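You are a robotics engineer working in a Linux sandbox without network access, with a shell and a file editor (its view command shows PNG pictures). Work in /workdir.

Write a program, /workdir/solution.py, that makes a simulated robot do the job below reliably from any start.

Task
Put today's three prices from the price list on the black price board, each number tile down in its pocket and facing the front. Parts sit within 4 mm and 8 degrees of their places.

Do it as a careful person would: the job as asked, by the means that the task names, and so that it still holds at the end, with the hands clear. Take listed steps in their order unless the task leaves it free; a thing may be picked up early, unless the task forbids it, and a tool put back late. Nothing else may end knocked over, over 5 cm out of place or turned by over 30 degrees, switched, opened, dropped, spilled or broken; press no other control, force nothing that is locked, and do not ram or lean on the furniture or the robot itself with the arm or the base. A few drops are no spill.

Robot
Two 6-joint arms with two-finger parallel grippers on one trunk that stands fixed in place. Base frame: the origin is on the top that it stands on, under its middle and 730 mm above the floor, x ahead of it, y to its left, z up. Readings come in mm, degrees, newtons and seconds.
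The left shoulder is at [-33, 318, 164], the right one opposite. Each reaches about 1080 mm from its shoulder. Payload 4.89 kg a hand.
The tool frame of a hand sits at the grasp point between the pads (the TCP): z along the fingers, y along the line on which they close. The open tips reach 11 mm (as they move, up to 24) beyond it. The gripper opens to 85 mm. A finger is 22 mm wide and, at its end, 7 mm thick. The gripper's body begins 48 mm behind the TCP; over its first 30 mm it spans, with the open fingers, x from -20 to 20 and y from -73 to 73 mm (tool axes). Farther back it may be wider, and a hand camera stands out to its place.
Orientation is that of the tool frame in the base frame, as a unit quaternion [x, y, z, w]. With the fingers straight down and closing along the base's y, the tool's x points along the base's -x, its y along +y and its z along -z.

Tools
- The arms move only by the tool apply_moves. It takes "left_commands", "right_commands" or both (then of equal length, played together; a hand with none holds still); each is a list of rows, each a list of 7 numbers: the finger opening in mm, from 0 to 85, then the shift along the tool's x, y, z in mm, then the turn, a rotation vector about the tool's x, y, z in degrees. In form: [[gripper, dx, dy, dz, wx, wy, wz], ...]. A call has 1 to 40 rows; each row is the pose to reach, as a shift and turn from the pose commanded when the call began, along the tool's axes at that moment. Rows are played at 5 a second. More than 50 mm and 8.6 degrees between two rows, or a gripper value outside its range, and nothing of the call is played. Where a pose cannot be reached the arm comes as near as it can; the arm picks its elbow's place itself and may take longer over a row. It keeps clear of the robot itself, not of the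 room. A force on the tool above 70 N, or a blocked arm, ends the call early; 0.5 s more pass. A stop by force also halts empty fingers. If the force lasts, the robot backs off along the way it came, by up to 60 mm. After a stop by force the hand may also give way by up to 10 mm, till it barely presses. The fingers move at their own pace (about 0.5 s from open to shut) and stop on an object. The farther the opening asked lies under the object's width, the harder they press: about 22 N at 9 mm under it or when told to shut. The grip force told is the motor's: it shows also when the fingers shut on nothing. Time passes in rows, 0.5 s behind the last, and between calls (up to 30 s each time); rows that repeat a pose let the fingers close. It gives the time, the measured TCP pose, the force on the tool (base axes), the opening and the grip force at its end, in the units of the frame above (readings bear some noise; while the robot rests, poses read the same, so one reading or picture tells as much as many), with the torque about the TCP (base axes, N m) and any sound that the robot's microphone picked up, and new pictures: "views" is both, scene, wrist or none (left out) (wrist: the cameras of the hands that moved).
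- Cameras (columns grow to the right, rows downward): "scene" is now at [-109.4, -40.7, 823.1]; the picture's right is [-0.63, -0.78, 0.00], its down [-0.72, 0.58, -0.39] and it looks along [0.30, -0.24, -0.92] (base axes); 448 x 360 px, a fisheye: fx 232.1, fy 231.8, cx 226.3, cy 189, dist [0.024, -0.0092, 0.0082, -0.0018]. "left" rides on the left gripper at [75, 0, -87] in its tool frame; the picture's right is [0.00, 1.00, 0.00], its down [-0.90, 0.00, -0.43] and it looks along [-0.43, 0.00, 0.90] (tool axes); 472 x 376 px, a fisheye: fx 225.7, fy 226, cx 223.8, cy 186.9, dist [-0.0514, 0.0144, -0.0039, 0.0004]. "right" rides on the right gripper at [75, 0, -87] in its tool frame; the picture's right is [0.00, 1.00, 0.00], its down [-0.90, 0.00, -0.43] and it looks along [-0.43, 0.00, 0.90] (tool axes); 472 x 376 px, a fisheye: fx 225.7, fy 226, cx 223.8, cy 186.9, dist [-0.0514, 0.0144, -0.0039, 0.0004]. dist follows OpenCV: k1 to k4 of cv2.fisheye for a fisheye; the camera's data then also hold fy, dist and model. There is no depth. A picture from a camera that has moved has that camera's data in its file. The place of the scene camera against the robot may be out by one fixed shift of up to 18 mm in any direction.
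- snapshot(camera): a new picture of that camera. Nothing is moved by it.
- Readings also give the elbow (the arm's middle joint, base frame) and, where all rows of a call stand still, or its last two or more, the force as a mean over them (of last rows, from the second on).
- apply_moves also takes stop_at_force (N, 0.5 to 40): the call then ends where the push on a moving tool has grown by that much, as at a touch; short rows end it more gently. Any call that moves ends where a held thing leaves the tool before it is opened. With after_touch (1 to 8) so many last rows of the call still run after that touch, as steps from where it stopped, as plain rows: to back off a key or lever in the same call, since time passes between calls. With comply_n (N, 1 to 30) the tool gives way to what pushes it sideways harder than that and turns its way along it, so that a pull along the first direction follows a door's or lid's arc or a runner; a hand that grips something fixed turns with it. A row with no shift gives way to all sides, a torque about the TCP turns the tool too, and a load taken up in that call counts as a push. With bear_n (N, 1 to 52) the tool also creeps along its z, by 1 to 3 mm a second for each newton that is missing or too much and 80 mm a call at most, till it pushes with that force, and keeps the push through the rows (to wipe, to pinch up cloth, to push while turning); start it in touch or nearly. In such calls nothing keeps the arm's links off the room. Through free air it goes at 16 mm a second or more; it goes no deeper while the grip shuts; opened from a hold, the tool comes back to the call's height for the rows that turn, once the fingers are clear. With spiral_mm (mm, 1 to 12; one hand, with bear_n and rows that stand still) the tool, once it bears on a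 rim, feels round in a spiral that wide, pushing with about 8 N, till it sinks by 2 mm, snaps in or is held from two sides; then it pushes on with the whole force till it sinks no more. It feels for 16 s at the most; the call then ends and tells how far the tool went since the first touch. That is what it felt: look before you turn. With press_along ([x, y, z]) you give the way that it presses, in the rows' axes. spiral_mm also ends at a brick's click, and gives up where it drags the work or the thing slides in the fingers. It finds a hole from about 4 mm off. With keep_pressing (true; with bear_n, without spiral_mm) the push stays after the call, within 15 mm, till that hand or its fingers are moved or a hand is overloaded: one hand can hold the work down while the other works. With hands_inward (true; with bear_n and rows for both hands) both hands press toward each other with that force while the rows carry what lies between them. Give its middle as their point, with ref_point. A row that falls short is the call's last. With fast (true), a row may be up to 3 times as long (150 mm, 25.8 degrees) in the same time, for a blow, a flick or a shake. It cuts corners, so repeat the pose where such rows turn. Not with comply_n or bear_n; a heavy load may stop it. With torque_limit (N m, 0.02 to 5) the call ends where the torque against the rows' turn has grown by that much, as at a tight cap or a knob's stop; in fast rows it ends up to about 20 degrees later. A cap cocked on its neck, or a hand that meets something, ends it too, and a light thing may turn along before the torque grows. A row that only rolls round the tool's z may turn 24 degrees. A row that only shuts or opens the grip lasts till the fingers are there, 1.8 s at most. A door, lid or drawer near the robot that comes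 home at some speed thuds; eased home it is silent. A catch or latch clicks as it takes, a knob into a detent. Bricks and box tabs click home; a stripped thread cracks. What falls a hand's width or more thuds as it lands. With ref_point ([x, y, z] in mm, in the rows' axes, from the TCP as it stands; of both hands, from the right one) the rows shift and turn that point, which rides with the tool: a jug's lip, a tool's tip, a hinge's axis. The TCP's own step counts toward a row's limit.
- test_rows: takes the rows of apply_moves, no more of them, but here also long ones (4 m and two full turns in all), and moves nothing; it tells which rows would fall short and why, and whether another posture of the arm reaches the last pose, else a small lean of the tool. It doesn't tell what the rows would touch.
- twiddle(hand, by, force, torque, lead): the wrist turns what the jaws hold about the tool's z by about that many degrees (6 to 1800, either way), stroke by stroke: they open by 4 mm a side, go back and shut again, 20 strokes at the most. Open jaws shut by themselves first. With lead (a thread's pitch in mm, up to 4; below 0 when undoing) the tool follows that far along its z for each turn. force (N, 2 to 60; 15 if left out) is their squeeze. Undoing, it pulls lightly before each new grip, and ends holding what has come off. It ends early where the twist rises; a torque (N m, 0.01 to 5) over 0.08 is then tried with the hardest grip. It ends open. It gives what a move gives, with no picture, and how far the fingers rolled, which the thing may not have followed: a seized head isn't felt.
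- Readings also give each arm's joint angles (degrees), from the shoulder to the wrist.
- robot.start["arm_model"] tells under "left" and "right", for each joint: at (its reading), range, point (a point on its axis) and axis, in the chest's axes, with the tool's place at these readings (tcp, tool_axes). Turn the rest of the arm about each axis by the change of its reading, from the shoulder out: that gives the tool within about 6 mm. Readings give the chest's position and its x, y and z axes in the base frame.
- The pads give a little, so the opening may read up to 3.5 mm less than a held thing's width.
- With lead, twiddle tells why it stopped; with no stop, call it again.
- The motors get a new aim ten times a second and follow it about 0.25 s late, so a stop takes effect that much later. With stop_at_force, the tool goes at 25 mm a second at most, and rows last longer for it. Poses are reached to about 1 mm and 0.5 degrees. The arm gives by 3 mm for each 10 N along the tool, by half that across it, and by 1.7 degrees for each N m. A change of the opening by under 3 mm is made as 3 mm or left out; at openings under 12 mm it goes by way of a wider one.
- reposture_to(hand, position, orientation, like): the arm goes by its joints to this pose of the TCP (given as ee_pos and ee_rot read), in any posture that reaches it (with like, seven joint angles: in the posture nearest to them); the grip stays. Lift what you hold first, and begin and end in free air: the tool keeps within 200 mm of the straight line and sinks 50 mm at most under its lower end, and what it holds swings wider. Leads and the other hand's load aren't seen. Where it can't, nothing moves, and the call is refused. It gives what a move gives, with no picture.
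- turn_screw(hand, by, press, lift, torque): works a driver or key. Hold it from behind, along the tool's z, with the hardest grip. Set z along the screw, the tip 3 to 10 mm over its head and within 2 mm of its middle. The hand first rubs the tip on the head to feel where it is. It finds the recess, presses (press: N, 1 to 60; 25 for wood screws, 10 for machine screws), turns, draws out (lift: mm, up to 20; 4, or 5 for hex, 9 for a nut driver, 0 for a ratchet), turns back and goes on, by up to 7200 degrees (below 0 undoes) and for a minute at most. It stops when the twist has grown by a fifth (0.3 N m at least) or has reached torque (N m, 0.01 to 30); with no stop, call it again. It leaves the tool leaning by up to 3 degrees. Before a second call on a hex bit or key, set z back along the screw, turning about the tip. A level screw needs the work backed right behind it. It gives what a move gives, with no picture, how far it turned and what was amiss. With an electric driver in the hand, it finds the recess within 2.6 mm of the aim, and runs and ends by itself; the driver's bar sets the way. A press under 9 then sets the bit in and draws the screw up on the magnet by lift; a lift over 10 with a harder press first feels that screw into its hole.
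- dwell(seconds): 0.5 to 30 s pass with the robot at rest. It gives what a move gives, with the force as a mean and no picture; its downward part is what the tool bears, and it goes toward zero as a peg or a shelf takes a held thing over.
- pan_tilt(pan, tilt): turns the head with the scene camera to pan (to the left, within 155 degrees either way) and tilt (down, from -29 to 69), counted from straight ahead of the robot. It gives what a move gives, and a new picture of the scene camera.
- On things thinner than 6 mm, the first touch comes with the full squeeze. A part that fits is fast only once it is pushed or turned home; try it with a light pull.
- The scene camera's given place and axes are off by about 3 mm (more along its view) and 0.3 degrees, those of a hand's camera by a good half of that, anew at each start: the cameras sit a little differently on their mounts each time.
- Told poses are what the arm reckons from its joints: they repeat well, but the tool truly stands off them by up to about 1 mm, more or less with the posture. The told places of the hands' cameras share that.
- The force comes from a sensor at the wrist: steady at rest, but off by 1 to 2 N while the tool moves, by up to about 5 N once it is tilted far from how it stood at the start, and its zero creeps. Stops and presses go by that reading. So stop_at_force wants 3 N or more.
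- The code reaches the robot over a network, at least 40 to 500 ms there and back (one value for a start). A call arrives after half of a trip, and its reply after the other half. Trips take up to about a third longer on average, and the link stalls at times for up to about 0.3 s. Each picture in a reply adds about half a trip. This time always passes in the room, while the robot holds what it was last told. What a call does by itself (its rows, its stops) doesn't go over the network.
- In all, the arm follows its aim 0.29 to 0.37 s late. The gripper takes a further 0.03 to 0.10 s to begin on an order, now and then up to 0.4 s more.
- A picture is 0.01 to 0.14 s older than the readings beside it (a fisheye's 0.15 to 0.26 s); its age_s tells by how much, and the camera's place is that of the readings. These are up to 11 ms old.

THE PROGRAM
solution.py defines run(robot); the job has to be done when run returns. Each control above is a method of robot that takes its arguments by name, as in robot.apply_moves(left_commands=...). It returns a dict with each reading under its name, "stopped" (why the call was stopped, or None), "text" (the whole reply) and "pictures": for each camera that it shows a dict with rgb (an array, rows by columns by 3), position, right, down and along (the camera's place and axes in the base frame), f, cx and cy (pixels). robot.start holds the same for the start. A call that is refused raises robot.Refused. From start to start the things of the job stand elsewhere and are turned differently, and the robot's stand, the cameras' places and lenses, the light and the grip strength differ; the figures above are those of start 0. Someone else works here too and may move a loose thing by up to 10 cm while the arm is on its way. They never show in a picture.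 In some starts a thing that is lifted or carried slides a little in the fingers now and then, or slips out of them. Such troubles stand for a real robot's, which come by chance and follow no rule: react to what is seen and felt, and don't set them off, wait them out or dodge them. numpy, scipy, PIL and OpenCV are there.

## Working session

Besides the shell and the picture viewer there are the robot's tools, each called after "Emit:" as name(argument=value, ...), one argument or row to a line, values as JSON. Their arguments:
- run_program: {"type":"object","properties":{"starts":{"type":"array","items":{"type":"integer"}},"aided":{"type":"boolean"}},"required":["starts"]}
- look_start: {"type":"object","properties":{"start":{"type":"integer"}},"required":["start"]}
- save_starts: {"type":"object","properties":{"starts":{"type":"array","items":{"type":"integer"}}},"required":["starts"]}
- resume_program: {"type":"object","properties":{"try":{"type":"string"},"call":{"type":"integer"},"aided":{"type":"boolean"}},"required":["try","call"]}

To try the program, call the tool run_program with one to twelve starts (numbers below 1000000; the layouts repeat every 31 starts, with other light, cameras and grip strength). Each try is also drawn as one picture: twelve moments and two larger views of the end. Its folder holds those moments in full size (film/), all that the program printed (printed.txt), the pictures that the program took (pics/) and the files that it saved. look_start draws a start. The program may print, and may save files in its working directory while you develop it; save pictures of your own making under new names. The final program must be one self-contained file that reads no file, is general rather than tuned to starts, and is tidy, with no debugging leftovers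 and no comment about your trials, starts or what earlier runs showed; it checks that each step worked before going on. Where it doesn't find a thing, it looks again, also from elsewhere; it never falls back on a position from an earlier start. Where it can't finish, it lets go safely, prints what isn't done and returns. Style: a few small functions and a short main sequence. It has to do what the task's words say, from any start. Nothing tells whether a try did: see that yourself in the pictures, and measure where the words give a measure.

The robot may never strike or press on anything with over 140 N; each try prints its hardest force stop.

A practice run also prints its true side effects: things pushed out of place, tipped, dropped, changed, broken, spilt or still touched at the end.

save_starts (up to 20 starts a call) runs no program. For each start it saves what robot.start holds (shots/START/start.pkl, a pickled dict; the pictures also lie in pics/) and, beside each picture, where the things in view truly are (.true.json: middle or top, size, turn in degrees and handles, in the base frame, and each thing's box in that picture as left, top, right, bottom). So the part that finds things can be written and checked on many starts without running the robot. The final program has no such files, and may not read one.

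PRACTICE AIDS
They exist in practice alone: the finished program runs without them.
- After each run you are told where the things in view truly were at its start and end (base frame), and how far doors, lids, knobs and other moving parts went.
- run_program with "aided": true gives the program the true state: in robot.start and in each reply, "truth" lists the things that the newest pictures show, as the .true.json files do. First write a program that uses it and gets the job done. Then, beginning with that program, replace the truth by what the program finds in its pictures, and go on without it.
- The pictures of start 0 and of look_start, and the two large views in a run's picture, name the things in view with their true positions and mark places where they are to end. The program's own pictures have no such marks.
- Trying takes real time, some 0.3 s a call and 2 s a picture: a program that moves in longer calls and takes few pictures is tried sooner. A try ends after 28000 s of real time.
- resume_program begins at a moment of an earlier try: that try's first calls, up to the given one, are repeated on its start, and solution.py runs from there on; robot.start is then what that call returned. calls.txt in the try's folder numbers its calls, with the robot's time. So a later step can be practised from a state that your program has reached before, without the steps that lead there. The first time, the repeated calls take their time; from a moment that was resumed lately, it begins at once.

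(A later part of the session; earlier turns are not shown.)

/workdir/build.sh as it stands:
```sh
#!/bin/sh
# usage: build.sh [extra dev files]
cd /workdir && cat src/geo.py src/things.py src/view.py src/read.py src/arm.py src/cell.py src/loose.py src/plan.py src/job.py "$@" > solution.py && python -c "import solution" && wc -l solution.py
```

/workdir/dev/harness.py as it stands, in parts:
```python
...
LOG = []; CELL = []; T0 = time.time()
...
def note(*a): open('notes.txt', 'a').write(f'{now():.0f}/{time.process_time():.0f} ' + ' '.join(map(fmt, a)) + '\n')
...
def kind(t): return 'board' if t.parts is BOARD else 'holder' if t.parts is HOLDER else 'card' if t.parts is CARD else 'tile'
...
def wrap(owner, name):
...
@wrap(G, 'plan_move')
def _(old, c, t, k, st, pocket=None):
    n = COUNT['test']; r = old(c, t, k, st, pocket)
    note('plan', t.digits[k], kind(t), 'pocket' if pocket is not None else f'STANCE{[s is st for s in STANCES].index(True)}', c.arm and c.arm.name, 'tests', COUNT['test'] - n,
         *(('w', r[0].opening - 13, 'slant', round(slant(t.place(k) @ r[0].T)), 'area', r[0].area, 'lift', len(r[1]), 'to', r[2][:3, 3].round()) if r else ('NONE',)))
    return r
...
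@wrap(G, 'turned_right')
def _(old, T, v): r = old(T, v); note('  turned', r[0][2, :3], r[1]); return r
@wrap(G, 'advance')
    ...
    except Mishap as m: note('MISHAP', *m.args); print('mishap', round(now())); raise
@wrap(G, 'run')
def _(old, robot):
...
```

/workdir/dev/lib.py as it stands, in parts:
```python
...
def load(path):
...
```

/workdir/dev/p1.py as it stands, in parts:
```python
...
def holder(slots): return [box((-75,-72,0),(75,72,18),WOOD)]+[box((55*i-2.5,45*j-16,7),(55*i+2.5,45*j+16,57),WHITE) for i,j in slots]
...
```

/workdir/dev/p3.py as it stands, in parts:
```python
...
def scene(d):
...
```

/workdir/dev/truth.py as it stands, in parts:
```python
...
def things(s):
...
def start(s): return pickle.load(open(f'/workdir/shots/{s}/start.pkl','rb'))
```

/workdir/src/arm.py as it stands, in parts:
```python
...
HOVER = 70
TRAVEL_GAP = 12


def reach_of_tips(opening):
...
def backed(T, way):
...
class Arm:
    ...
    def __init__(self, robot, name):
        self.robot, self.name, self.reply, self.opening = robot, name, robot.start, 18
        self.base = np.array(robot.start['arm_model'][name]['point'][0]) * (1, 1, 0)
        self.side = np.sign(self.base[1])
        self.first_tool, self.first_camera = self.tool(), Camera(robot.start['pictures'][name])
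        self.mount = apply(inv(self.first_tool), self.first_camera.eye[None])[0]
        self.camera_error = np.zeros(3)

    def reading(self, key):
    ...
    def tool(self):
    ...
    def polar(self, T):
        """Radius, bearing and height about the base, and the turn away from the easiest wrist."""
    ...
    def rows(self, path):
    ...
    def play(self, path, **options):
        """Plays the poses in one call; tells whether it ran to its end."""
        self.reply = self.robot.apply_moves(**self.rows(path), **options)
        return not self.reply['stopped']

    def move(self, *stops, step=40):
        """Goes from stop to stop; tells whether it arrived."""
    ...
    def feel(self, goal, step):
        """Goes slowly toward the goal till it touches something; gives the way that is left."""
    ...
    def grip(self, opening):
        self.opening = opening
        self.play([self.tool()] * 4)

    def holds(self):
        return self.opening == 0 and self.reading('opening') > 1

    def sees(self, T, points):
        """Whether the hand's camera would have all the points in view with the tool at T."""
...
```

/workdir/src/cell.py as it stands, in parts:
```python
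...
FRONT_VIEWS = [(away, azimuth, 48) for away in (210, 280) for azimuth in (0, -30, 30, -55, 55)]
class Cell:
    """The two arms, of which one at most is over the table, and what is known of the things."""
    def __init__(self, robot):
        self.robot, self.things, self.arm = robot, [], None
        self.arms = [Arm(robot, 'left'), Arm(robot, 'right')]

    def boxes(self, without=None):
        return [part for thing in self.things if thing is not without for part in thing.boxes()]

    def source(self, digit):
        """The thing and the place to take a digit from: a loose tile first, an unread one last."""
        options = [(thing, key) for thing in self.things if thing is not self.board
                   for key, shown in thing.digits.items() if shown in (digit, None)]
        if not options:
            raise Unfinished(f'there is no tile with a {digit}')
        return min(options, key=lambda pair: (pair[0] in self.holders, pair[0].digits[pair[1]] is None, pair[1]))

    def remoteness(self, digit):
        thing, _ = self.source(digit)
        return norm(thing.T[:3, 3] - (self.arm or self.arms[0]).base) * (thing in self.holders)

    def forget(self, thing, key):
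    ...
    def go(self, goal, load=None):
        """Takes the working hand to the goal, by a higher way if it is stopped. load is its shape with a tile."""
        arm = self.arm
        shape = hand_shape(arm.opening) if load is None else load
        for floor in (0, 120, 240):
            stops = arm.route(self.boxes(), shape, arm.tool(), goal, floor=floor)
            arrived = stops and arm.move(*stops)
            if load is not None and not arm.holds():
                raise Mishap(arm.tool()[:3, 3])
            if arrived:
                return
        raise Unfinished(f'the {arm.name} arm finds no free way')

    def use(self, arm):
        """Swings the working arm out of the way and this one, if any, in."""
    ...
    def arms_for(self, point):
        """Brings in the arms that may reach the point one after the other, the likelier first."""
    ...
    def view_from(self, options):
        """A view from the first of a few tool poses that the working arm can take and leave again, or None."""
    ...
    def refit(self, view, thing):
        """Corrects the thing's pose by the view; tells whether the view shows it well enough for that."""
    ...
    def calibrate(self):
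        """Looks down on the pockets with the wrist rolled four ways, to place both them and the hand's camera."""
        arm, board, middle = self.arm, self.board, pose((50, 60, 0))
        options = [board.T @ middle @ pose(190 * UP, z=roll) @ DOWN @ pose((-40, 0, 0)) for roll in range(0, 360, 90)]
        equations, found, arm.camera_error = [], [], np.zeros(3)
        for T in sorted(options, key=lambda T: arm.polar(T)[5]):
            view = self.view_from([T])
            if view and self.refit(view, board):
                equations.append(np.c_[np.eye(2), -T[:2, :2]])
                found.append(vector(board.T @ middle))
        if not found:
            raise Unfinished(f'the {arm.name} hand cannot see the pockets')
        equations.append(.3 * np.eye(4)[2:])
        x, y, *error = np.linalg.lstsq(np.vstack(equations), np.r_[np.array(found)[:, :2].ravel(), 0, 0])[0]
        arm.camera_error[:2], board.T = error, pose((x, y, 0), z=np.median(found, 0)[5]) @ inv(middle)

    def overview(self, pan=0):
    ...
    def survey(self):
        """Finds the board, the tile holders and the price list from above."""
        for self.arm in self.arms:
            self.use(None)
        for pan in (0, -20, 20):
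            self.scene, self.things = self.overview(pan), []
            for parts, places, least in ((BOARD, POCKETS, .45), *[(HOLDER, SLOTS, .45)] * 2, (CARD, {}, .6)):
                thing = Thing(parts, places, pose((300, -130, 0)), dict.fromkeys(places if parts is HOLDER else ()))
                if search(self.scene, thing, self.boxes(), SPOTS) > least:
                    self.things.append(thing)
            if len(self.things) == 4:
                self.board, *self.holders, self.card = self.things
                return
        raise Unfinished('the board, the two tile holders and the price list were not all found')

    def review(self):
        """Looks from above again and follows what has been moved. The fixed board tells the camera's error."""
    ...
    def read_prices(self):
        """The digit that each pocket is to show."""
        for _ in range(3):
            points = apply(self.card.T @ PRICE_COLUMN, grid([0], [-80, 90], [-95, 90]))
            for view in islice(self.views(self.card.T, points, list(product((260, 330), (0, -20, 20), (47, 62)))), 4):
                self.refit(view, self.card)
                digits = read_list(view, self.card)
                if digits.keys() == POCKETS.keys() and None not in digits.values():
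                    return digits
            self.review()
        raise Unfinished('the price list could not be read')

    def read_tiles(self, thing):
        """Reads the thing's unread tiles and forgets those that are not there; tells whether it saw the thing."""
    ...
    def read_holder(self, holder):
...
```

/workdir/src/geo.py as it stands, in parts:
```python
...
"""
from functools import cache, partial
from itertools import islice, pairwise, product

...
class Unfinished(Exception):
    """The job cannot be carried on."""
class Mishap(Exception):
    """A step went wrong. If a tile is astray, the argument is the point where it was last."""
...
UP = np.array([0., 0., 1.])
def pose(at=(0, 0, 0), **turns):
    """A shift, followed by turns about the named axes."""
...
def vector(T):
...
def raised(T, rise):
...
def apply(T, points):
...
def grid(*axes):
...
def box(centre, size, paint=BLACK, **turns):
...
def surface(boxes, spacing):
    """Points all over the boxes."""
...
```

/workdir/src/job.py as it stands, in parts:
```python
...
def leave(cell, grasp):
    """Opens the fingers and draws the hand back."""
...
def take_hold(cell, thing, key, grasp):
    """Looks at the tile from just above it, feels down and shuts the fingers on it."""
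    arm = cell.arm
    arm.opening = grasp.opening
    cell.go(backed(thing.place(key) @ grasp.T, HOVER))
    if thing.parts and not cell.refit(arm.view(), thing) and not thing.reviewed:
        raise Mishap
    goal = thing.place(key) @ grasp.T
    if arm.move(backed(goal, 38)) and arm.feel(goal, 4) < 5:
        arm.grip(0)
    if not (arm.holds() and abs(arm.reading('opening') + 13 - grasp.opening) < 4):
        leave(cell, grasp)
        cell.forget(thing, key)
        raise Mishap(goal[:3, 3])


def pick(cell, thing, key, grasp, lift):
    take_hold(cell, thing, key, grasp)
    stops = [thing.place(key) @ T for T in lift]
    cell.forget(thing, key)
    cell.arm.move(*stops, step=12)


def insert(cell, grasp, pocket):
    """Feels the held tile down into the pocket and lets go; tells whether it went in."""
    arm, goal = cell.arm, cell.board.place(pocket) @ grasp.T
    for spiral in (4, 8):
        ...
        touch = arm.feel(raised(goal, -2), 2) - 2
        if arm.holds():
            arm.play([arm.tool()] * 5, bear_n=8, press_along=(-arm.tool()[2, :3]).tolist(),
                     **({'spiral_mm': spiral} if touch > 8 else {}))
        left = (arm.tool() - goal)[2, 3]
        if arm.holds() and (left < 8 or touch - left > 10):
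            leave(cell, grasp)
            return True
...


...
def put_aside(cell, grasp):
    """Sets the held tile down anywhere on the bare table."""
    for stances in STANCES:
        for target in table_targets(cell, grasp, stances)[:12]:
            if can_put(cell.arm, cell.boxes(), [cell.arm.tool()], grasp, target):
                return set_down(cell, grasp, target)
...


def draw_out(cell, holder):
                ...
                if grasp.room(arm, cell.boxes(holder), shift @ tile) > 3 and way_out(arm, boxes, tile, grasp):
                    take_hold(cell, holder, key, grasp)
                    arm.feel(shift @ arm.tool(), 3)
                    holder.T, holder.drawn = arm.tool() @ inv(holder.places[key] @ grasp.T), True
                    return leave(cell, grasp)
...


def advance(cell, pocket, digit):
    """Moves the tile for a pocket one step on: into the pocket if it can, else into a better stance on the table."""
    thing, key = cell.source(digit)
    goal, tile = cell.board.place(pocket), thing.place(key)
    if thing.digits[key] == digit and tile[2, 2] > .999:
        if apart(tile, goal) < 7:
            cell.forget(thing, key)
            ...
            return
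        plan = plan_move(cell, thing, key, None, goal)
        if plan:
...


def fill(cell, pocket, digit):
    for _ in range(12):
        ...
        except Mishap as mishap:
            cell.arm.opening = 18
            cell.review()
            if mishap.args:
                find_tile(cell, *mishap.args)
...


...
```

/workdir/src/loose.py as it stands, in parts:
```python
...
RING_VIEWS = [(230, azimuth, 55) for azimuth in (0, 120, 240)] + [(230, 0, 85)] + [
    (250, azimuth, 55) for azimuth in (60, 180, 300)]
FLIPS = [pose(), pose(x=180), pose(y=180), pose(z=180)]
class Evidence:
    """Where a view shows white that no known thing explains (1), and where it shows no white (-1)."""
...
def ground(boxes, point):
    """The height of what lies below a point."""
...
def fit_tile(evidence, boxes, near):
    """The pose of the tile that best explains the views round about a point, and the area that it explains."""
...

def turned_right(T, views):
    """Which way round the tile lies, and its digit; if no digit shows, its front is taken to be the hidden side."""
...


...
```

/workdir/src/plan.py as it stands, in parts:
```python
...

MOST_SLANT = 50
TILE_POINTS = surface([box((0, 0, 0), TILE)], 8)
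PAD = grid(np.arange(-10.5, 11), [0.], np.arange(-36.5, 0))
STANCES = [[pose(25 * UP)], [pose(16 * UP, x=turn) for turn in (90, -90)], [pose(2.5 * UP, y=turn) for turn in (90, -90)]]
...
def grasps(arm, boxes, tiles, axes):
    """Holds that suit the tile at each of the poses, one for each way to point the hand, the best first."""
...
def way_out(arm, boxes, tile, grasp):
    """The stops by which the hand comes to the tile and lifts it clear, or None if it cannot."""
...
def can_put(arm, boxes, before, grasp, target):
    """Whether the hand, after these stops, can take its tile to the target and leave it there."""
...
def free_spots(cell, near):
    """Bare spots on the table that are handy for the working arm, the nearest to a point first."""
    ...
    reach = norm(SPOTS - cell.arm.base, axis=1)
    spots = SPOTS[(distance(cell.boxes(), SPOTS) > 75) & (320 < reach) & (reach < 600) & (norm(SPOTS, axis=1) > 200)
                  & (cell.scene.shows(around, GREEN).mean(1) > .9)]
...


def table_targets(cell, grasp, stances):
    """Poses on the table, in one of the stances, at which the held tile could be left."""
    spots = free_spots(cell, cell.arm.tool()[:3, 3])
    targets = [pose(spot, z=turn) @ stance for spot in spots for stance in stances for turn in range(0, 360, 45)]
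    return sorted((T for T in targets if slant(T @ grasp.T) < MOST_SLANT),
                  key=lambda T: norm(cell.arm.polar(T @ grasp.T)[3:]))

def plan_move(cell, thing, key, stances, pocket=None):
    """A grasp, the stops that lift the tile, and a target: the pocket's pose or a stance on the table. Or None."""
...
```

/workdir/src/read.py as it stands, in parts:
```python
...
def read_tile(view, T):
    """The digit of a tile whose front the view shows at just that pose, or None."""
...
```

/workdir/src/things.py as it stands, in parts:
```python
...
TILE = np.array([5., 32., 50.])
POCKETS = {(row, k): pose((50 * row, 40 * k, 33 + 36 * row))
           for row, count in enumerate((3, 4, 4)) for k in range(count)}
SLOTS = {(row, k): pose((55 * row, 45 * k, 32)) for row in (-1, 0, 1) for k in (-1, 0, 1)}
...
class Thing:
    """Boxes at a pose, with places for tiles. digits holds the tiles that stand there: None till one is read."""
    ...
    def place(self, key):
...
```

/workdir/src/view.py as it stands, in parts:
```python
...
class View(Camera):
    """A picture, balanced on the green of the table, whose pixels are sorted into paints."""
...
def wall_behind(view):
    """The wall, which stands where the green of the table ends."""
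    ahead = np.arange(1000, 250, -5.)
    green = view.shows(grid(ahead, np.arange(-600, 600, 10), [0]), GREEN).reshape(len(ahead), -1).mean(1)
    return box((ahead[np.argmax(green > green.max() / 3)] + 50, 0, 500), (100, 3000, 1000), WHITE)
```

```bash
cd /workdir && python - <<'EOF'
def sub(f,a,b):
    s=open(f).read(); assert s.count(a)==1,(f,a,s.count(a)); open(f,'w').write(s.replace(a,b))
sub('src/view.py','"""The wall, which stands where the green of the table ends."""','"""A box for the wall, which stands where the green of the table ends, with a margin."""')
sub('src/view.py','/ 3)] + 50, 0, 500)','/ 3)] + 30, 0, 500)')
# central slip check
sub('src/arm.py','''        """Plays the poses in one call; tells whether it ran to its end."""
        self.reply = self.robot.apply_moves(**self.rows(path), **options)
        return not self.reply['stopped']
''','''        """Plays the poses in one call; tells whether it ran to its end. Shut fingers must hold something."""
        self.reply = self.robot.apply_moves(**self.rows(path), **options)
        if self.opening == 0 and self.reading('opening') < 1:
            self.opening = NARROW
            raise Mishap(self.tool()[:3, 3])
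        return not self.reply['stopped']
''')
sub('src/arm.py','''    def holds(self):
        return self.opening == 0 and self.reading('opening') > 1

''','')
sub('src/arm.py','robot.start, 18','robot.start, NARROW')
sub('src/arm.py','TRAVEL_GAP = 12\n','TRAVEL_GAP = 12\nNARROW = 18\n')
sub('src/cell.py','self.robot, self.things, self.arm = robot, [], None','self.robot, self.things, self.walls, self.arm = robot, [], [], None')
sub('src/cell.py','return [part for thing in self.things if thing is not without for part in thing.boxes()]','return self.walls + [part for thing in self.things if thing is not without for part in thing.boxes()]')
sub('src/cell.py','''            arrived = stops and arm.move(*stops)
            if load is not None and not arm.holds():
                raise Mishap(arm.tool()[:3, 3])
            if arrived:
                return
''','''            if stops and arm.move(*stops):
                return
''')
sub('src/cell.py','''        equations, found, arm.camera_error = [], [], np.zeros(3)
        for T in sorted(options, key=lambda T: arm.polar(T)[5]):
            view = self.view_from([T])
            if view and self.refit(view, board):
                equations.append(np.c_[np.eye(2), -T[:2, :2]])
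                found.append(vector(board.T @ middle))
        if not found:
            raise Unfinished(f'the {arm.name} hand cannot see the pockets')
        equations.append(.3 * np.eye(4)[2:])
''','''        arm.camera_error = np.zeros(3)
        shots = [(T, view) for T in sorted(options, key=lambda T: arm.polar(T)[5])
                 if (view := self.view_from([T])) and self.refit(view, board)]
        if not shots:
            raise Unfinished(f'the {arm.name} hand cannot see the pockets')
        found = []
        for _, view in shots:
            self.refit(view, board)
            found.append(vector(board.T @ middle))
        equations = [np.c_[np.eye(2), -T[:2, :2]] for T, _ in shots] + [.3 * np.eye(4)[2:]]
''')
sub('src/cell.py','''            self.scene, self.things = self.overview(pan), []
''','''            self.scene, self.things = self.overview(pan), []
            self.walls = [wall_behind(self.scene)]
''')
EOF
sed -n '/def calibrate/,/def overview/p' src/cell.py; grep -rn "slipped\|left the\|leaves the\|thud" runs/*/printed.txt runs/*/notes.txt | cut -c1-330 | head
```

```text
    def calibrate(self):
        """Looks down on the pockets with the wrist rolled four ways, to place both them and the hand's camera."""
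        arm, board, middle = self.arm, self.board, pose((50, 60, 0))
        options = [board.T @ middle @ pose(190 * UP, z=roll) @ DOWN @ pose((-40, 0, 0)) for roll in range(0, 360, 90)]
        arm.camera_error = np.zeros(3)
        shots = [(T, view) for T in sorted(options, key=lambda T: arm.polar(T)[5])
                 if (view := self.view_from([T])) and self.refit(view, board)]
        if not shots:
            raise Unfinished(f'the {arm.name} hand cannot see the pockets')
        found = []
        for _, view in shots:
            self.refit(view, board)
            found.append(vector(board.T @ middle))
        equations = [np.c_[np.eye(2), -T[:2, :2]] for T, _ in shots] + [.3 * np.eye(4)[2:]]
        x, y, *error = np.linalg.lstsq(np.vstack(equations), np.r_[np.array(found)[:, :2].ravel(), 0, 0])[0]
        arm.camera_error[:2], board.T = error, pose((x, y, 0), z=np.median(found, 0)[5]) @ inv(middle)

    def overview(self, pan=0):
```

```bash
cd /workdir && grep -rhi "stopped" runs/*/printed.txt runs/*/notes.txt | sed 's/.*stopped/stopped/; s/[0-9]\+/N/g' | cut -c1-130 | sort | uniq -c | sort -rn | head -20; grep -rli "slip\|gone\|lost" runs/*/printed.txt runs/*/notes.txt | head
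```

```text
     80 stopped in row N (r
     40 stopped in row N (right hand): it sank a
     16 stopped in row N (l
     10 stopped in row N (left hand): it sank an
      3 stopped in row N (left hand): the force on the tool changed by as much as was asked; the commanded pose now lies on the row's line
      2 stopped': None, 'text': 'left hand would fall short: row N (row N: the arm would meet the other arm; short by N.N mm and N.N degre
      2 stopped in row N (right hand): the force on the tool passed its limit at N N (the readings are from after the stop); the commanded
      1 stopped': None, 'text': "right hand would fall short: row N (row N: the arm would meet the robot's body; short by N.N mm and N.N d
      1 stopped', 'text', 'taken', 'truth', 'pictures'])
      1 stopped in row N (right hand): the arm was blocked (hand on something outside); the commanded pose is now the measured one
      1 stopped in row N (le
```

```bash
cd /workdir && ls runs | tr '\n' ' '; echo; grep -rh " 0\.[0-9] stopped\| -0\.[0-9] stopped\|opening 0\.\|Mishap\|MISHAP" runs/*/printed.txt runs/*/notes.txt | cut -c1-300 | head; for f in runs/00[5-9]*/printed.txt runs/01[01]*/printed.txt; do echo $f $(wc -l <$f) $(tail -1 $f | cut -c1-150); done
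```

```text
002_start1 004_start0 005_start0 006_start0 007_start0 008_start1 008_start10 008_start12 008_start13 008_start2 008_start3 008_start4 008_start5 008_start6 008_start7 008_start8 008_start9 009_start0 010_start0 011_start0 011_start1 011_start10 011_start11 011_start2 011_start3 011_start4 011_start5 011_start6 011_start7 011_start8 011_start9 012_start1 013_start0 013_start11 013_start15 013_start19 013_start20 013_start22 013_start24 013_start27 013_start29 013_start3 014_start0 014_start1 015_start10 015_start11 015_start19 015_start20 015_start24 015_start29 
runs/005_start0/printed.txt 49 go right [ 330 -300 300] err [-0.5 -0.2 0.4] [0.23 0. 0. ] stop None F [0.2, -0.6, -0.4] open 15.1 0.0 j [-3.3, -32.6, 0.0, 119.6, 86.9, 89.8, -3
runs/006_start0/printed.txt 99 edge ['B_', 'ok', 'ok', 'ok', 'B_', 'Jp', 'Jp', 'Jp']
runs/007_start0/printed.txt 53 go left [ 195 -200 200] err [-0.3 0.3 0.5] [0.08 0.08 0.4 ] stop None F [0.0, 0.3, -0.3] open 0.0 18.2 j [65.5, 20.2, 0.0, 87.6, 107.7, 90.0, -24.0
runs/008_start1/printed.txt 0
runs/008_start10/printed.txt 0
runs/008_start12/printed.txt 0
runs/008_start13/printed.txt 0
runs/008_start2/printed.txt 0
runs/008_start3/printed.txt 0
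runs/008_start4/printed.txt 0
runs/008_start5/printed.txt 0
runs/008_start6/printed.txt 0
runs/008_start7/printed.txt 0
runs/008_start8/printed.txt 0
runs/008_start9/printed.txt 0
runs/009_start0/printed.txt 0
runs/010_start0/printed.txt 0
runs/011_start0/printed.txt 2 right True [-187.8, -315.4, 600.0] [127.2, -19.8, 0.0, 64.7, 45.0, 89.9, -10.1] 15.8
runs/011_start1/printed.txt 2 right True [-188.9, -314.1, 600.7] [127.3, -19.4, 0.0, 64.2, 44.7, 90.0, -9.8] 11.8
runs/011_start10/printed.txt 2 right True [-188.1, -314.8, 599.8] [127.2, -19.7, 0.0, 64.7, 45.1, 90.0, -9.8] 16.3
runs/011_start11/printed.txt 2 right True [-187.9, -315.2, 600.5] [127.1, -19.7, 0.0, 64.4, 44.8, 89.9, -9.9] 11.4
runs/011_start2/printed.txt 2 right True [-188.1, -314.3, 599.6] [127.2, -19.6, 0.0, 64.6, 44.9, 90.0, -9.9] 15.5
runs/011_start3/printed.txt 2 right True [-186.9, -315.3, 600.1] [127.1, -19.9, 0.0, 64.7, 45.1, 90.1, -10.2] 15.3
runs/011_start4/printed.txt 2 right True [-187.2, -315.4, 598.9] [127.4, -19.8, 0.0, 64.8, 45.0, 90.2, -9.7] 11.7
runs/011_start5/printed.txt 2 right True [-188.1, -314.9, 599.8] [127.1, -19.7, 0.0, 64.6, 44.9, 89.9, -10.0] 15.1
runs/011_start6/printed.txt 2 right True [-187.7, -315.1, 599.5] [127.3, -19.8, 0.0, 64.8, 45.2, 90.1, -9.9] 16.6
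runs/011_start7/printed.txt 2 right True [-188.5, -314.4, 599.9] [127.1, -19.4, 0.0, 64.4, 44.7, 89.9, -9.7] 15.4
runs/011_start8/printed.txt 2 right True [-188.3, -313.6, 599.7] [127.3, -19.5, 0.0, 64.5, 45.0, 90.2, -9.4] 12.3
runs/011_start9/printed.txt 2 right True [-188.4, -315.1, 599.9] [127.4, -19.6, 0.0, 64.5, 44.9, 90.1, -9.6] 12.2
```

```bash
cd /workdir && for d in runs/013_*; do echo $d $(tail -2 $d/printed.txt | cut -c1-300); done; grep -h -B2 -A3 "lost\|Lost\|LOST" runs/013_*/printed.txt | cut -c1-400 | head -30
```

```text
runs/013_start0
runs/013_start11 raise Refused(got["refused"]) Refused: row 1 steps farther than a row can; nothing moved
runs/013_start15
runs/013_start19 raise Refused(got["refused"]) Refused: row 1 steps farther than a row can; nothing moved
runs/013_start20
runs/013_start22
runs/013_start24
runs/013_start27
runs/013_start29
runs/013_start3
```

```bash
cd /workdir && ls runs/013_start0; for d in runs/013_* runs/012_*; do echo $d $(wc -l < $d/notes.txt) $(tail -1 $d/notes.txt | cut -c1-200); done; grep -h " 0\.0 \| 0\.[0-9] [sN]" runs/013_*/notes.txt runs/012*/notes.txt | grep -v "^\[\[" | cut -c1-330 | head -12
```

```text
calls.txt
film
film.png
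log.pkl
notes.txt
pics
printed.txt
solution.py
runs/013_start0 11 board right [222.7, -136.1, 248.0] 0.11 [238.2, -247.9, -0.2] [238.7, -248.6, 0.0] 0.85 100.8
runs/013_start11 4 holder left [-15.3, 314.7, 194.9] 25.01 [86.0, 217.6, -9.2] [83.0, 220.2, -9.2] 0.89 38.9
runs/013_start15 11 board right [225.9, -150.1, 247.2] 0.16 [239.6, -250.0, 0.0] [237.9, -251.7, 0.2] 0.82 90.3
runs/013_start19 4 holder left [-9.1, 149.7, 195.8] 49.66 [104.8, 211.6, -32.9] [105.8, 210.5, -33.7] 0.87 34.1
runs/013_start20 11 board right [234.8, -247.1, 247.4] 0.16 [237.0, -346.9, 0.1] [238.3, -347.3, 0.2] 0.87 91.1
runs/013_start22 11 board right [242.5, -247.3, 248.3] 0.34 [237.5, -348.4, 0.0] [237.3, -347.8, 0.0] 0.8 82.5
runs/013_start24 11 board right [186.7, -289.0, 248.8] 0.11 [187.4, -398.5, 0.0] [187.8, -399.6, 0.2] 0.84 83.3
runs/013_start27 11 board right [250.4, -35.1, 247.4] 24.75 [238.6, -128.9, -0.1] [238.8, -138.8, -0.2] 0.76 97.3
runs/013_start29 11 board right [237.6, -246.8, 248.0] 0.26 [237.7, -346.5, -0.3] [238.2, -346.9, -0.2] 0.87 87.8
runs/013_start3 11 board right [243.0, -246.5, 248.4] 25.1 [238.0, -348.2, 0.1] [238.5, -348.4, -0.1] 0.85 84.6
runs/012_start1bash: runs/012_start1/notes.txt: No such file or directory
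tail: cannot open 'runs/012_start1/notes.txt' for reading: No such file or directory
grep: runs/012*/notes.txt: No such file or directory
```

```bash
cd /workdir && ls runs/008_start2 runs/009_start0 runs/012_start1; grep -rIl "" runs/008_start2 | grep -v json | head; grep -rIh "thud\|no longer\|slid\|out of the" runs/00[7-9]* runs/010* runs/012* --include=*.txt | cut -c1-400 | head
```

```text
runs/008_start2:
calls.txt
film
film.png
out.pkl
pics
printed.txt
solution.py

runs/009_start0:
calls.txt
film
film.png
log.pkl
out.txt
pics
printed.txt
solution.py

runs/012_start1:
calls.txt
film
film.png
log.pkl
pics
printed.txt
solution.py
runs/008_start2/calls.txt
runs/008_start2/solution.py
```

```bash
cd /workdir && python - <<'EOF'
import pickle,glob
for f in sorted(glob.glob('runs/008_*/out.pkl')):
    o=pickle.load(open(f,'rb'))
    if f.endswith('start1/out.pkl'): print(type(o), len(o), o.keys() if isinstance(o,dict) else [type(x) for x in o[:5]])
    s=str(o) if not isinstance(o,dict) else str({k:v for k,v in o.items() if 'pic' not in k})
    import re
    for m in list(re.finditer('thud|left the|leaves|slip|no longer',s))[:2]: print(f,s[max(0,m.start()-250):m.end()+200].replace('\n',' '))
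EOF
```

```text
<class 'list'> 40 [<class 'tuple'>, <class 'tuple'>, <class 'tuple'>, <class 'tuple'>, <class 'tuple'>]
runs/008_start4/out.pkl 1.8], ([218.0, 118.0, 32.0], -72.0, 0), None), ('grip', 102.2, 4.9, [-0.1, 0.1, 26.9], ([218.0, 117.0, 32.0], -72.0, 1), None), ('up', 104.0, 0.0, [-18.4, -1.2, 172.7], ([223.0, 100.0, 34.0], -72.0, 90), 'stopped in row 5 (left hand): the held thing left the tool; the commanded pose is now the measured one'), ('far', 106.8, 0.0, [250.8, -26.7, 185.2], ([223.0, 100.0, 34.0], -72.0, 90), None), ('back', 109.7, 0.0, [-19.0, -1.4, 175.6], ([223.0, 100.0, 34.
runs/008_start7/out.pkl ], ([426.0, 76.0, 180.0], -91.0, 0), None), ('far', 44.6, 4.8, [-0.1, 0.2, 27.0], ([250.0, -150.0, 193.0], -90.0, 0), None), ('back', 46.1, 0.0, [-78.6, -54.3, 133.7], ([282.0, -116.0, 83.0], -79.0, 14), 'stopped in row 4 (left hand): the held thing left the tool; the commanded pose is now the measured one'), ('hover', 48.4, 0.0, [45.1, 0.2, 67.0], ([427.0, 121.0, 32.0], -91.0, 0), None), ('left', 52.2, 18.0, [44.3, -0.2, 176.8], ([427.0, 121.0, 32.0], -
```

```bash
cd /workdir && python - <<'EOF'
def sub(f,a,b):
    s=open(f).read(); assert s.count(a)==1,(f,a,s.count(a)); open(f,'w').write(s.replace(a,b))
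# plan: near
sub('src/plan.py','(320 < reach) & (reach < 600)','(320 < reach) & (reach < 700)')
sub('src/plan.py','''def table_targets(cell, grasp, stances):
    """Poses on the table, in one of the stances, at which the held tile could be left."""
    spots = free_spots(cell, cell.arm.tool()[:3, 3])
    targets = [pose(spot, z=turn) @ stance for spot in spots for stance in stances for turn in range(0, 360, 45)]
''','''def table_targets(cell, stances, near, grasp):
    """Poses on the table near a point, in one of the stances, at which the held tile could be left."""
    targets = [pose(spot, z=turn) @ stance
               for spot, stance, turn in product(free_spots(cell, near), stances, range(0, 360, 45))]
''')
s=open('src/plan.py').read()
s=s[:s.index('def plan_move')]+'''def plan_move(cell, thing, key, pocket=None, aside=None):
    """A grasp, the stops that lift the tile, and a target: the pocket, or one that aside gives for the grasp."""
    tile, boxes = thing.place(key), cell.boxes(thing) + thing.boxes(key)
    for arm in cell.arms_for(tile[:3, 3]):
        for grasp in grasps(arm, boxes, [tile], range(3)) if aside else grasps(arm, boxes, [tile, pocket], [0]):
            targets = aside(grasp)[:12] if aside else [pocket]
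            stops = targets and way_out(arm, boxes, tile, grasp)
            for target in targets if stops else ():
                if can_put(arm, boxes, [*stops[0], *stops[1]], grasp, target):
                    return grasp, [inv(tile) @ T for T in stops[1]], target
    return None
'''
open('src/plan.py','w').write(s)
sub('src/plan.py','MOST_SLANT = 50\n','MOST_SLANT = 50\nBETWEEN_ARMS = np.array([350., 0., 0.])\n')

sub('src/job.py','''    goal = thing.place(key) @ grasp.T
    if arm.move(backed(goal, 38)) and arm.feel(goal, 4) < 5:
        arm.grip(0)
    if not (arm.holds() and abs(arm.reading('opening') + 13 - grasp.opening) < 4):
        leave(cell, grasp)
        cell.forget(thing, key)
        raise Mishap(goal[:3, 3])


def pick(cell, thing, key, grasp, lift):
    take_hold(cell, thing, key, grasp)
    stops = [thing.place(key) @ T for T in lift]
    cell.forget(thing, key)
    cell.arm.move(*stops, step=12)
''','''    goal = thing.place(key) @ grasp.T
    cell.forget(thing, key)
    if arm.move(backed(goal, 38)) and arm.feel(goal, 4) < 5:
        arm.grip(0)
    if abs(arm.reading('opening') + 13 - grasp.opening) > 4:
        leave(cell, grasp)
        raise Mishap(goal[:3, 3])


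def pick(cell, thing, key, grasp, lift):
    take_hold(cell, thing, key, grasp)
    cell.arm.move(*[thing.place(key) @ T for T in lift], step=12)
''')
sub('src/job.py','''        if arm.holds():
            arm.play([arm.tool()] * 5, bear_n=8, press_along=(-arm.tool()[2, :3]).tolist(),
                     **({'spiral_mm': spiral} if touch > 8 else {}))
        left = (arm.tool() - goal)[2, 3]
        if arm.holds() and (left < 8 or touch - left > 10):
''','''        arm.play([arm.tool()] * 5, bear_n=8, press_along=(-arm.tool()[2, :3]).tolist(),
                 **({'spiral_mm': spiral} if touch > 8 else {}))
        left = (arm.tool() - goal)[2, 3]
        if left < 8 or touch - left > 10:
''')
sub('src/job.py','table_targets(cell, grasp, stances)[:12]','table_targets(cell, stances, cell.arm.tool()[:3, 3], grasp)[:12]')
sub('src/job.py','''                    take_hold(cell, holder, key, grasp)
                    arm.feel(shift @ arm.tool(), 3)
''','''                    digit = holder.digits[key]
                    take_hold(cell, holder, key, grasp)
                    arm.feel(shift @ arm.tool(), 3)
                    holder.digits[key] = digit
''')
sub('src/job.py','''    if thing.digits[key] == digit and tile[2, 2] > .999:
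''','''    ready = thing.digits[key] == digit and tile[2, 2] > .999
    if ready:
''')
sub('src/job.py','plan_move(cell, thing, key, None, goal)','plan_move(cell, thing, key, goal)')
sub('src/job.py','''    for stances in STANCES:
        plan = plan_move(cell, thing, key, stances)
''','''    near = BETWEEN_ARMS if ready and thing not in cell.holders else tile[:3, 3]
    for stances in STANCES:
        plan = plan_move(cell, thing, key, aside=partial(table_targets, cell, stances, near))
''')
sub('src/job.py','''            cell.arm.opening = 18
            cell.review()
''','''            cell.review()
''')
# harness
sub('dev/harness.py','''def _(old, c, t, k, st, pocket=None):
    n = COUNT['test']; r = old(c, t, k, st, pocket)
    note('plan', t.digits[k], kind(t), 'pocket' if pocket is not None else f'STANCE{[s is st for s in STANCES].index(True)}',''','''def _(old, c, t, k, pocket=None, aside=None):
    n = COUNT['test']; r = old(c, t, k, pocket, aside)
    note('plan', t.digits[k], kind(t), 'pocket' if pocket is not None else f'STANCE{[s is aside.args[1] for s in STANCES].index(True)}',''')
EOF
```

```text
(no output)
```

```bash
cd /workdir && python - <<'EOF'
import json,glob
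f=glob.glob('shots/0/pics/*scene.true.json')[0]
j=json.load(open(f)); print(type(j)); 
L=j if isinstance(j,list) else j[list(j)[0]]
print(json.dumps(j)[:900])
EOF
grep -n "truth" -A6 runs/008_start4/solution.py | head -30
```

```text
<class 'dict'>
{"time_s": 0.0, "things": [{"name": "number two tile", "centre": [178.0, 144.0, 32.0], "size": [32.0, 5.0, 50.0], "yaw": -93.0, "tilt": 0, "foot_top_z": [7.0, 57.0], "box": [129, 246, 141, 255]}, {"name": "number four tile", "centre": [123.0, 147.0, 32.0], "size": [32.0, 5.0, 50.0], "yaw": -93.0, "tilt": 0, "foot_top_z": [7.0, 57.0], "box": [136, 260, 149, 268]}, {"name": "number five tile", "centre": [273.0, -351.0, 32.0], "size": [32.0, 5.0, 50.0], "yaw": -70.0, "tilt": 0, "foot_top_z": [7.0, 57.0]}, {"name": "number zero tile", "centre": [235.0, 187.0, 32.0], "size": [32.0, 5.0, 50.0], "yaw": -93.0, "tilt": 0, "foot_top_z": [7.0, 57.0], "box": [112, 241, 125, 250]}, {"name": "number one tile", "centre": [180.0, 189.0, 32.0], "size": [32.0, 5.0, 50.0], "yaw": -93.0, "tilt": 0, "foot_top_z": [7.0, 57.0], "box": [119, 253, 132, 261]}, {"name": "number nine tile", "centre": [170.0, -389.0
36:    def T(): return b.last['truth']
37-    def rel(tag,name):
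38-        p,R=b.pose(L); c=[t for t in T() if t['name']==name]
39-        t=min(c,key=lambda t:np.linalg.norm(np.array(t['centre'])-p)) if c else None
40-        out.append((tag,b.last['t'],b.last['left_opening'],t and (R.T@(np.array(t['centre'])-p)).round(1).tolist(),t and (t['centre'],t['yaw'],t['tilt']),b.last['stopped']))
41-    go(L,(300,100,300),Rz(-90)@DOWN,g=18,views='wrist')
42-    pl=[t for t in T() if 'list' in t['name']]
```

```bash
cd /workdir && python - <<'EOF'
def sub(f,a,b):
    s=open(f).read(); assert s.count(a)==1,(f,a,s.count(a)); open(f,'w').write(s.replace(a,b))
sub('src/arm.py','''        self.opening = opening
        self.play([self.tool()] * 4)
''','''        self.opening = opening
        self.reply = self.robot.apply_moves(**self.rows([self.tool()] * 4))
''')
sub('src/cell.py','''            if stops and arm.move(*stops):
                return
''','''            if stops and arm.move(*stops):
                return
            arm.move(backed(arm.tool(), 30), step=15)
''')
sub('src/geo.py','from itertools import islice, pairwise, product','from itertools import chain, islice, pairwise, product')
s=open('src/loose.py').read()
s=s[:s.index('def turned_right')]+'''def turned_right(cell, T, views):
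    """Which way round the tile is, and its digit; if no digit shows, its front is taken to be the hidden side."""
    backs = [way * T[:3, 0] for way in (1, -1) if abs(T[2, 0]) < .8]
    squarely = (islice(cell.views(pose(z=np.degrees(np.arctan2(y, x))), apply(T, TILE_POINTS), FRONT_VIEWS), 2)
                for x, y, _ in backs)
    for view in chain(views, *squarely):
        for flip in FLIPS:
            digit = read_tile(view, T @ flip)
            if digit is not None:
                return T @ flip, digit
    return max((T @ flip for flip in FLIPS), key=lambda T: T[2, 0] + T[2, 2] / 10), None


def find_tile(cell, near):
    """Looks round about a point for a tile that is in no known place, and adds it to the things."""
    for _ in range(3):
        near = np.r_[near[:2], ground(cell.boxes(), near * (1, 1, 0) + 200 * UP) + 15]
        views = list(islice(cell.views(pose(), near + grid(*[(-35, 35)] * 2, [0]), RING_VIEWS), 5))
        if len(views) < 2:
            break
        T, area = fit_tile([Evidence(view, cell.boxes()) for view in views], cell.boxes(), near)
        if area > 150 and norm((T[:3, 3] - near)[:2]) < 50:
            tile = Thing([], {0: pose()}, T, {0: None})
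            cell.things.append(tile)
            tile.T, tile.digits[0] = turned_right(cell, T, views)
            return
        near = T[:3, 3]
    raise Unfinished('a tile that got away was not found again')
'''
open('src/loose.py','w').write(s)
sub('src/plan.py','TILE_POINTS = surface([box((0, 0, 0), TILE)], 8)\n','')
sub('src/things.py','POCKETS = {','TILE_POINTS = surface([box((0, 0, 0), TILE)], 8)\nPOCKETS = {')
s=open('src/job.py').read()
s=s[:s.index('def fill(')]+'''def let_go(cell):
    """Lowers a tile that is still held onto what lies below it, and opens the fingers."""
    arm = cell.arm
    if arm and arm.opening == 0:
        with suppress(Mishap):
            while arm.feel(raised(arm.tool(), -80), 4) < 2:
                pass
        arm.grip(max(arm.reading('opening') + 13, NARROW))
        arm.move(backed(arm.tool(), HOVER), step=15)
        return True
    return False


def fill(cell, pocket, digit):
    """Brings a tile with the digit into the pocket, and follows what slips or is moved on the way."""
    for _ in range(12):
        if pocket in cell.board.digits:
            return
        try:
            advance(cell, pocket, digit)
        except Mishap as mishap:
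            cell.review()
            if mishap.args:
                find_tile(cell, *mishap.args)
    raise Unfinished(f'a {digit} would not go into its pocket')


def check(cell, prices):
    """Reads the newly set tiles; one that does not show right counts as loose again."""
    board = cell.board
    fresh = [pocket for pocket, digit in board.digits.items() if digit is None]
    if fresh:
        cell.read_tiles(board)
    for pocket in fresh:
        if board.digits.get(pocket) != prices[pocket]:
            board.digits.pop(pocket, None)
            find_tile(cell, board.place(pocket)[:3, 3])


def attempt(cell, step, *arguments):
    """Runs a step. If it cannot be finished, says why and frees the hand, so that other steps may go on."""
    try:
        step(cell, *arguments)
    except Unfinished as reason:
        print('Setback:', reason)
        if let_go(cell):
            attempt(cell, find_tile, cell.arm.tool()[:3, 3])


def take_stock(cell):
    for arm, holder in zip(cell.arms, sorted(cell.holders, key=lambda holder: -holder.T[1, 3])):
        cell.use(arm)
        cell.calibrate()
        cell.read_holder(holder)


def set_prices(cell):
    cell.survey()
    take_stock(cell)
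    prices = cell.read_prices()
    for _ in range(3):
        for row in range(3):
            wanted = [item for item in prices.items() if item[0][0] == row]
            for pocket, digit in sorted(wanted, key=lambda item: cell.remoteness(item[1])):
                attempt(cell, fill, pocket, digit)
            attempt(cell, check, prices)
        if cell.board.digits == prices:
            return
        cell.review()
        take_stock(cell)
    raise Unfinished(f'these pockets (row, place) are not right: {[p for p in prices if cell.board.digits.get(p) != prices[p]]}')


def run(robot):
    cell = Cell(robot)
    try:
        set_prices(cell)
    except (Unfinished, robot.Refused) as reason:
        print('The prices are not all set:', reason)
        let_go(cell)
    attempt(cell, Cell.use, None)
'''
open('src/job.py','w').write(s)
sub('src/geo.py','from functools import','from contextlib import suppress\nfrom functools import')
sub('src/cell.py','''    def source(self, digit):
        """The thing and the place to take a digit from: a loose tile first, an unread one last."""
        options = [(thing, key) for thing in self.things if thing is not self.board
                   for key, shown in thing.digits.items() if shown in (digit, None)]
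        if not options:
            raise Unfinished(f'there is no tile with a {digit}')
        return min(options, key=lambda pair: (pair[0] in self.holders, pair[0].digits[pair[1]] is None, pair[1]))

    def remoteness(self, digit):
        thing, _ = self.source(digit)
        return norm(thing.T[:3, 3] - (self.arm or self.arms[0]).base) * (thing in self.holders)
''','''    def sources(self, digit):
        """The things and places to take a digit from: loose tiles first, unread ones last."""
        options = [(thing, key) for thing in self.things if thing is not self.board
                   for key, shown in thing.digits.items() if shown in (digit, None)]
        return sorted(options, key=lambda pair: (pair[0] in self.holders, pair[0].digits[pair[1]] is None, pair[1]))

    def remoteness(self, digit):
        base = (self.arm or self.arms[0]).base
        return [norm(thing.T[:3, 3] - base) * (thing in self.holders) for thing, _ in self.sources(digit)]
''')
sub('src/cell.py','''        for _ in range(3):
            if self.read_tiles(holder):
''','''        for _ in range(3):
            holder.digits = dict.fromkeys(SLOTS)
            if self.read_tiles(holder):
''')
sub('src/job.py','''    thing, key = cell.source(digit)
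''','''    if not cell.sources(digit):
        raise Unfinished(f'there is no tile with a {digit}')
    thing, key = cell.sources(digit)[0]
''')
sub('dev/harness.py','''def _(old, T, v): r = old(T, v);''','''def _(old, c, T, v): r = old(c, T, v);''')
sub('dev/harness.py','''@wrap(G, 'run')''','''@wrap(G, 'attempt')
def _(old, c, step, *a):
    def noted(c, *a):
        try: step(c, *a)
        except Unfinished as e: note('SETBACK', e); raise
    old(c, noted, *a)
@wrap(G, 'run')''')
open('dev/drop.py','w').write('''
RNG = np.random.default_rng(int(time.time())); DROP = dict(p=.09, n=0, most=5)
TRUTH = []
@wrap(Arm, 'play')
def _(old, a, p, **k):
    if a.opening == 0 and not k and len(p) > 3 and DROP['n'] < DROP['most'] and RNG.random() < DROP['p']:
        i = RNG.integers(2, len(p) - 1); DROP['n'] += 1
        rows = a.rows(p[:i + 1]); key = next(iter(rows))
        for r in rows[key][-1:]: r[0] = a.reading('opening') + 12
        a.reply = a.robot.apply_moves(**rows)
        note('DROP', a.name, p[i - 1][:3, 3].round())
        a.opening = NARROW
        raise Mishap(a.tool()[:3, 3])
    return old(a, p, **k)
@wrap(Arm, 'view')
def _(old, a):
    r = a.robot.snapshot(camera=a.name); picture = r['pictures'][a.name]
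    t = r.get('truth', []); TRUTH[:] = [t['things'] if isinstance(t, dict) else t] + TRUTH[:4]
    return View({**picture, 'position': picture['position'] + a.tool()[:3, :3] @ a.camera_error})
@wrap(G, 'fit_tile')
def _(old, ev, boxes, near):
    r = old(ev, boxes, near)
    known = np.array([t.place(k)[:3, 3] for t in CELL[0].things for k in t.digits])
    odd = {(t['name'][7:-5], *t['centre'], t['yaw'], t['tilt']) for ts in TRUTH for t in ts if t['name'].endswith('tile') and norm(known - t['centre'], axis=1).min() > 5}
    note('  TRUE', odd); LOG[-1]['odd'] = odd
    return r
''')
EOF
./build.sh dev/harness.py dev/drop.py
```

```text
1181 solution.py
```

```bash
cd /workdir && python - <<'EOF'
def sub(f,a,b):
    s=open(f).read(); assert s.count(a)==1,(f,a,s.count(a)); open(f,'w').write(s.replace(a,b))
sub('src/job.py','''    board = cell.board
    fresh = [pocket for pocket, digit in board.digits.items() if digit is None]
    if fresh:
        cell.read_tiles(board)
    for pocket in fresh:
''','''    board, filled = cell.board, list(cell.board.digits)
    if None in board.digits.values():
        cell.read_tiles(board)
    for pocket in filled:
''')
EOF
./build.sh dev/harness.py dev/drop.py
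```

```text
1180 solution.py
```

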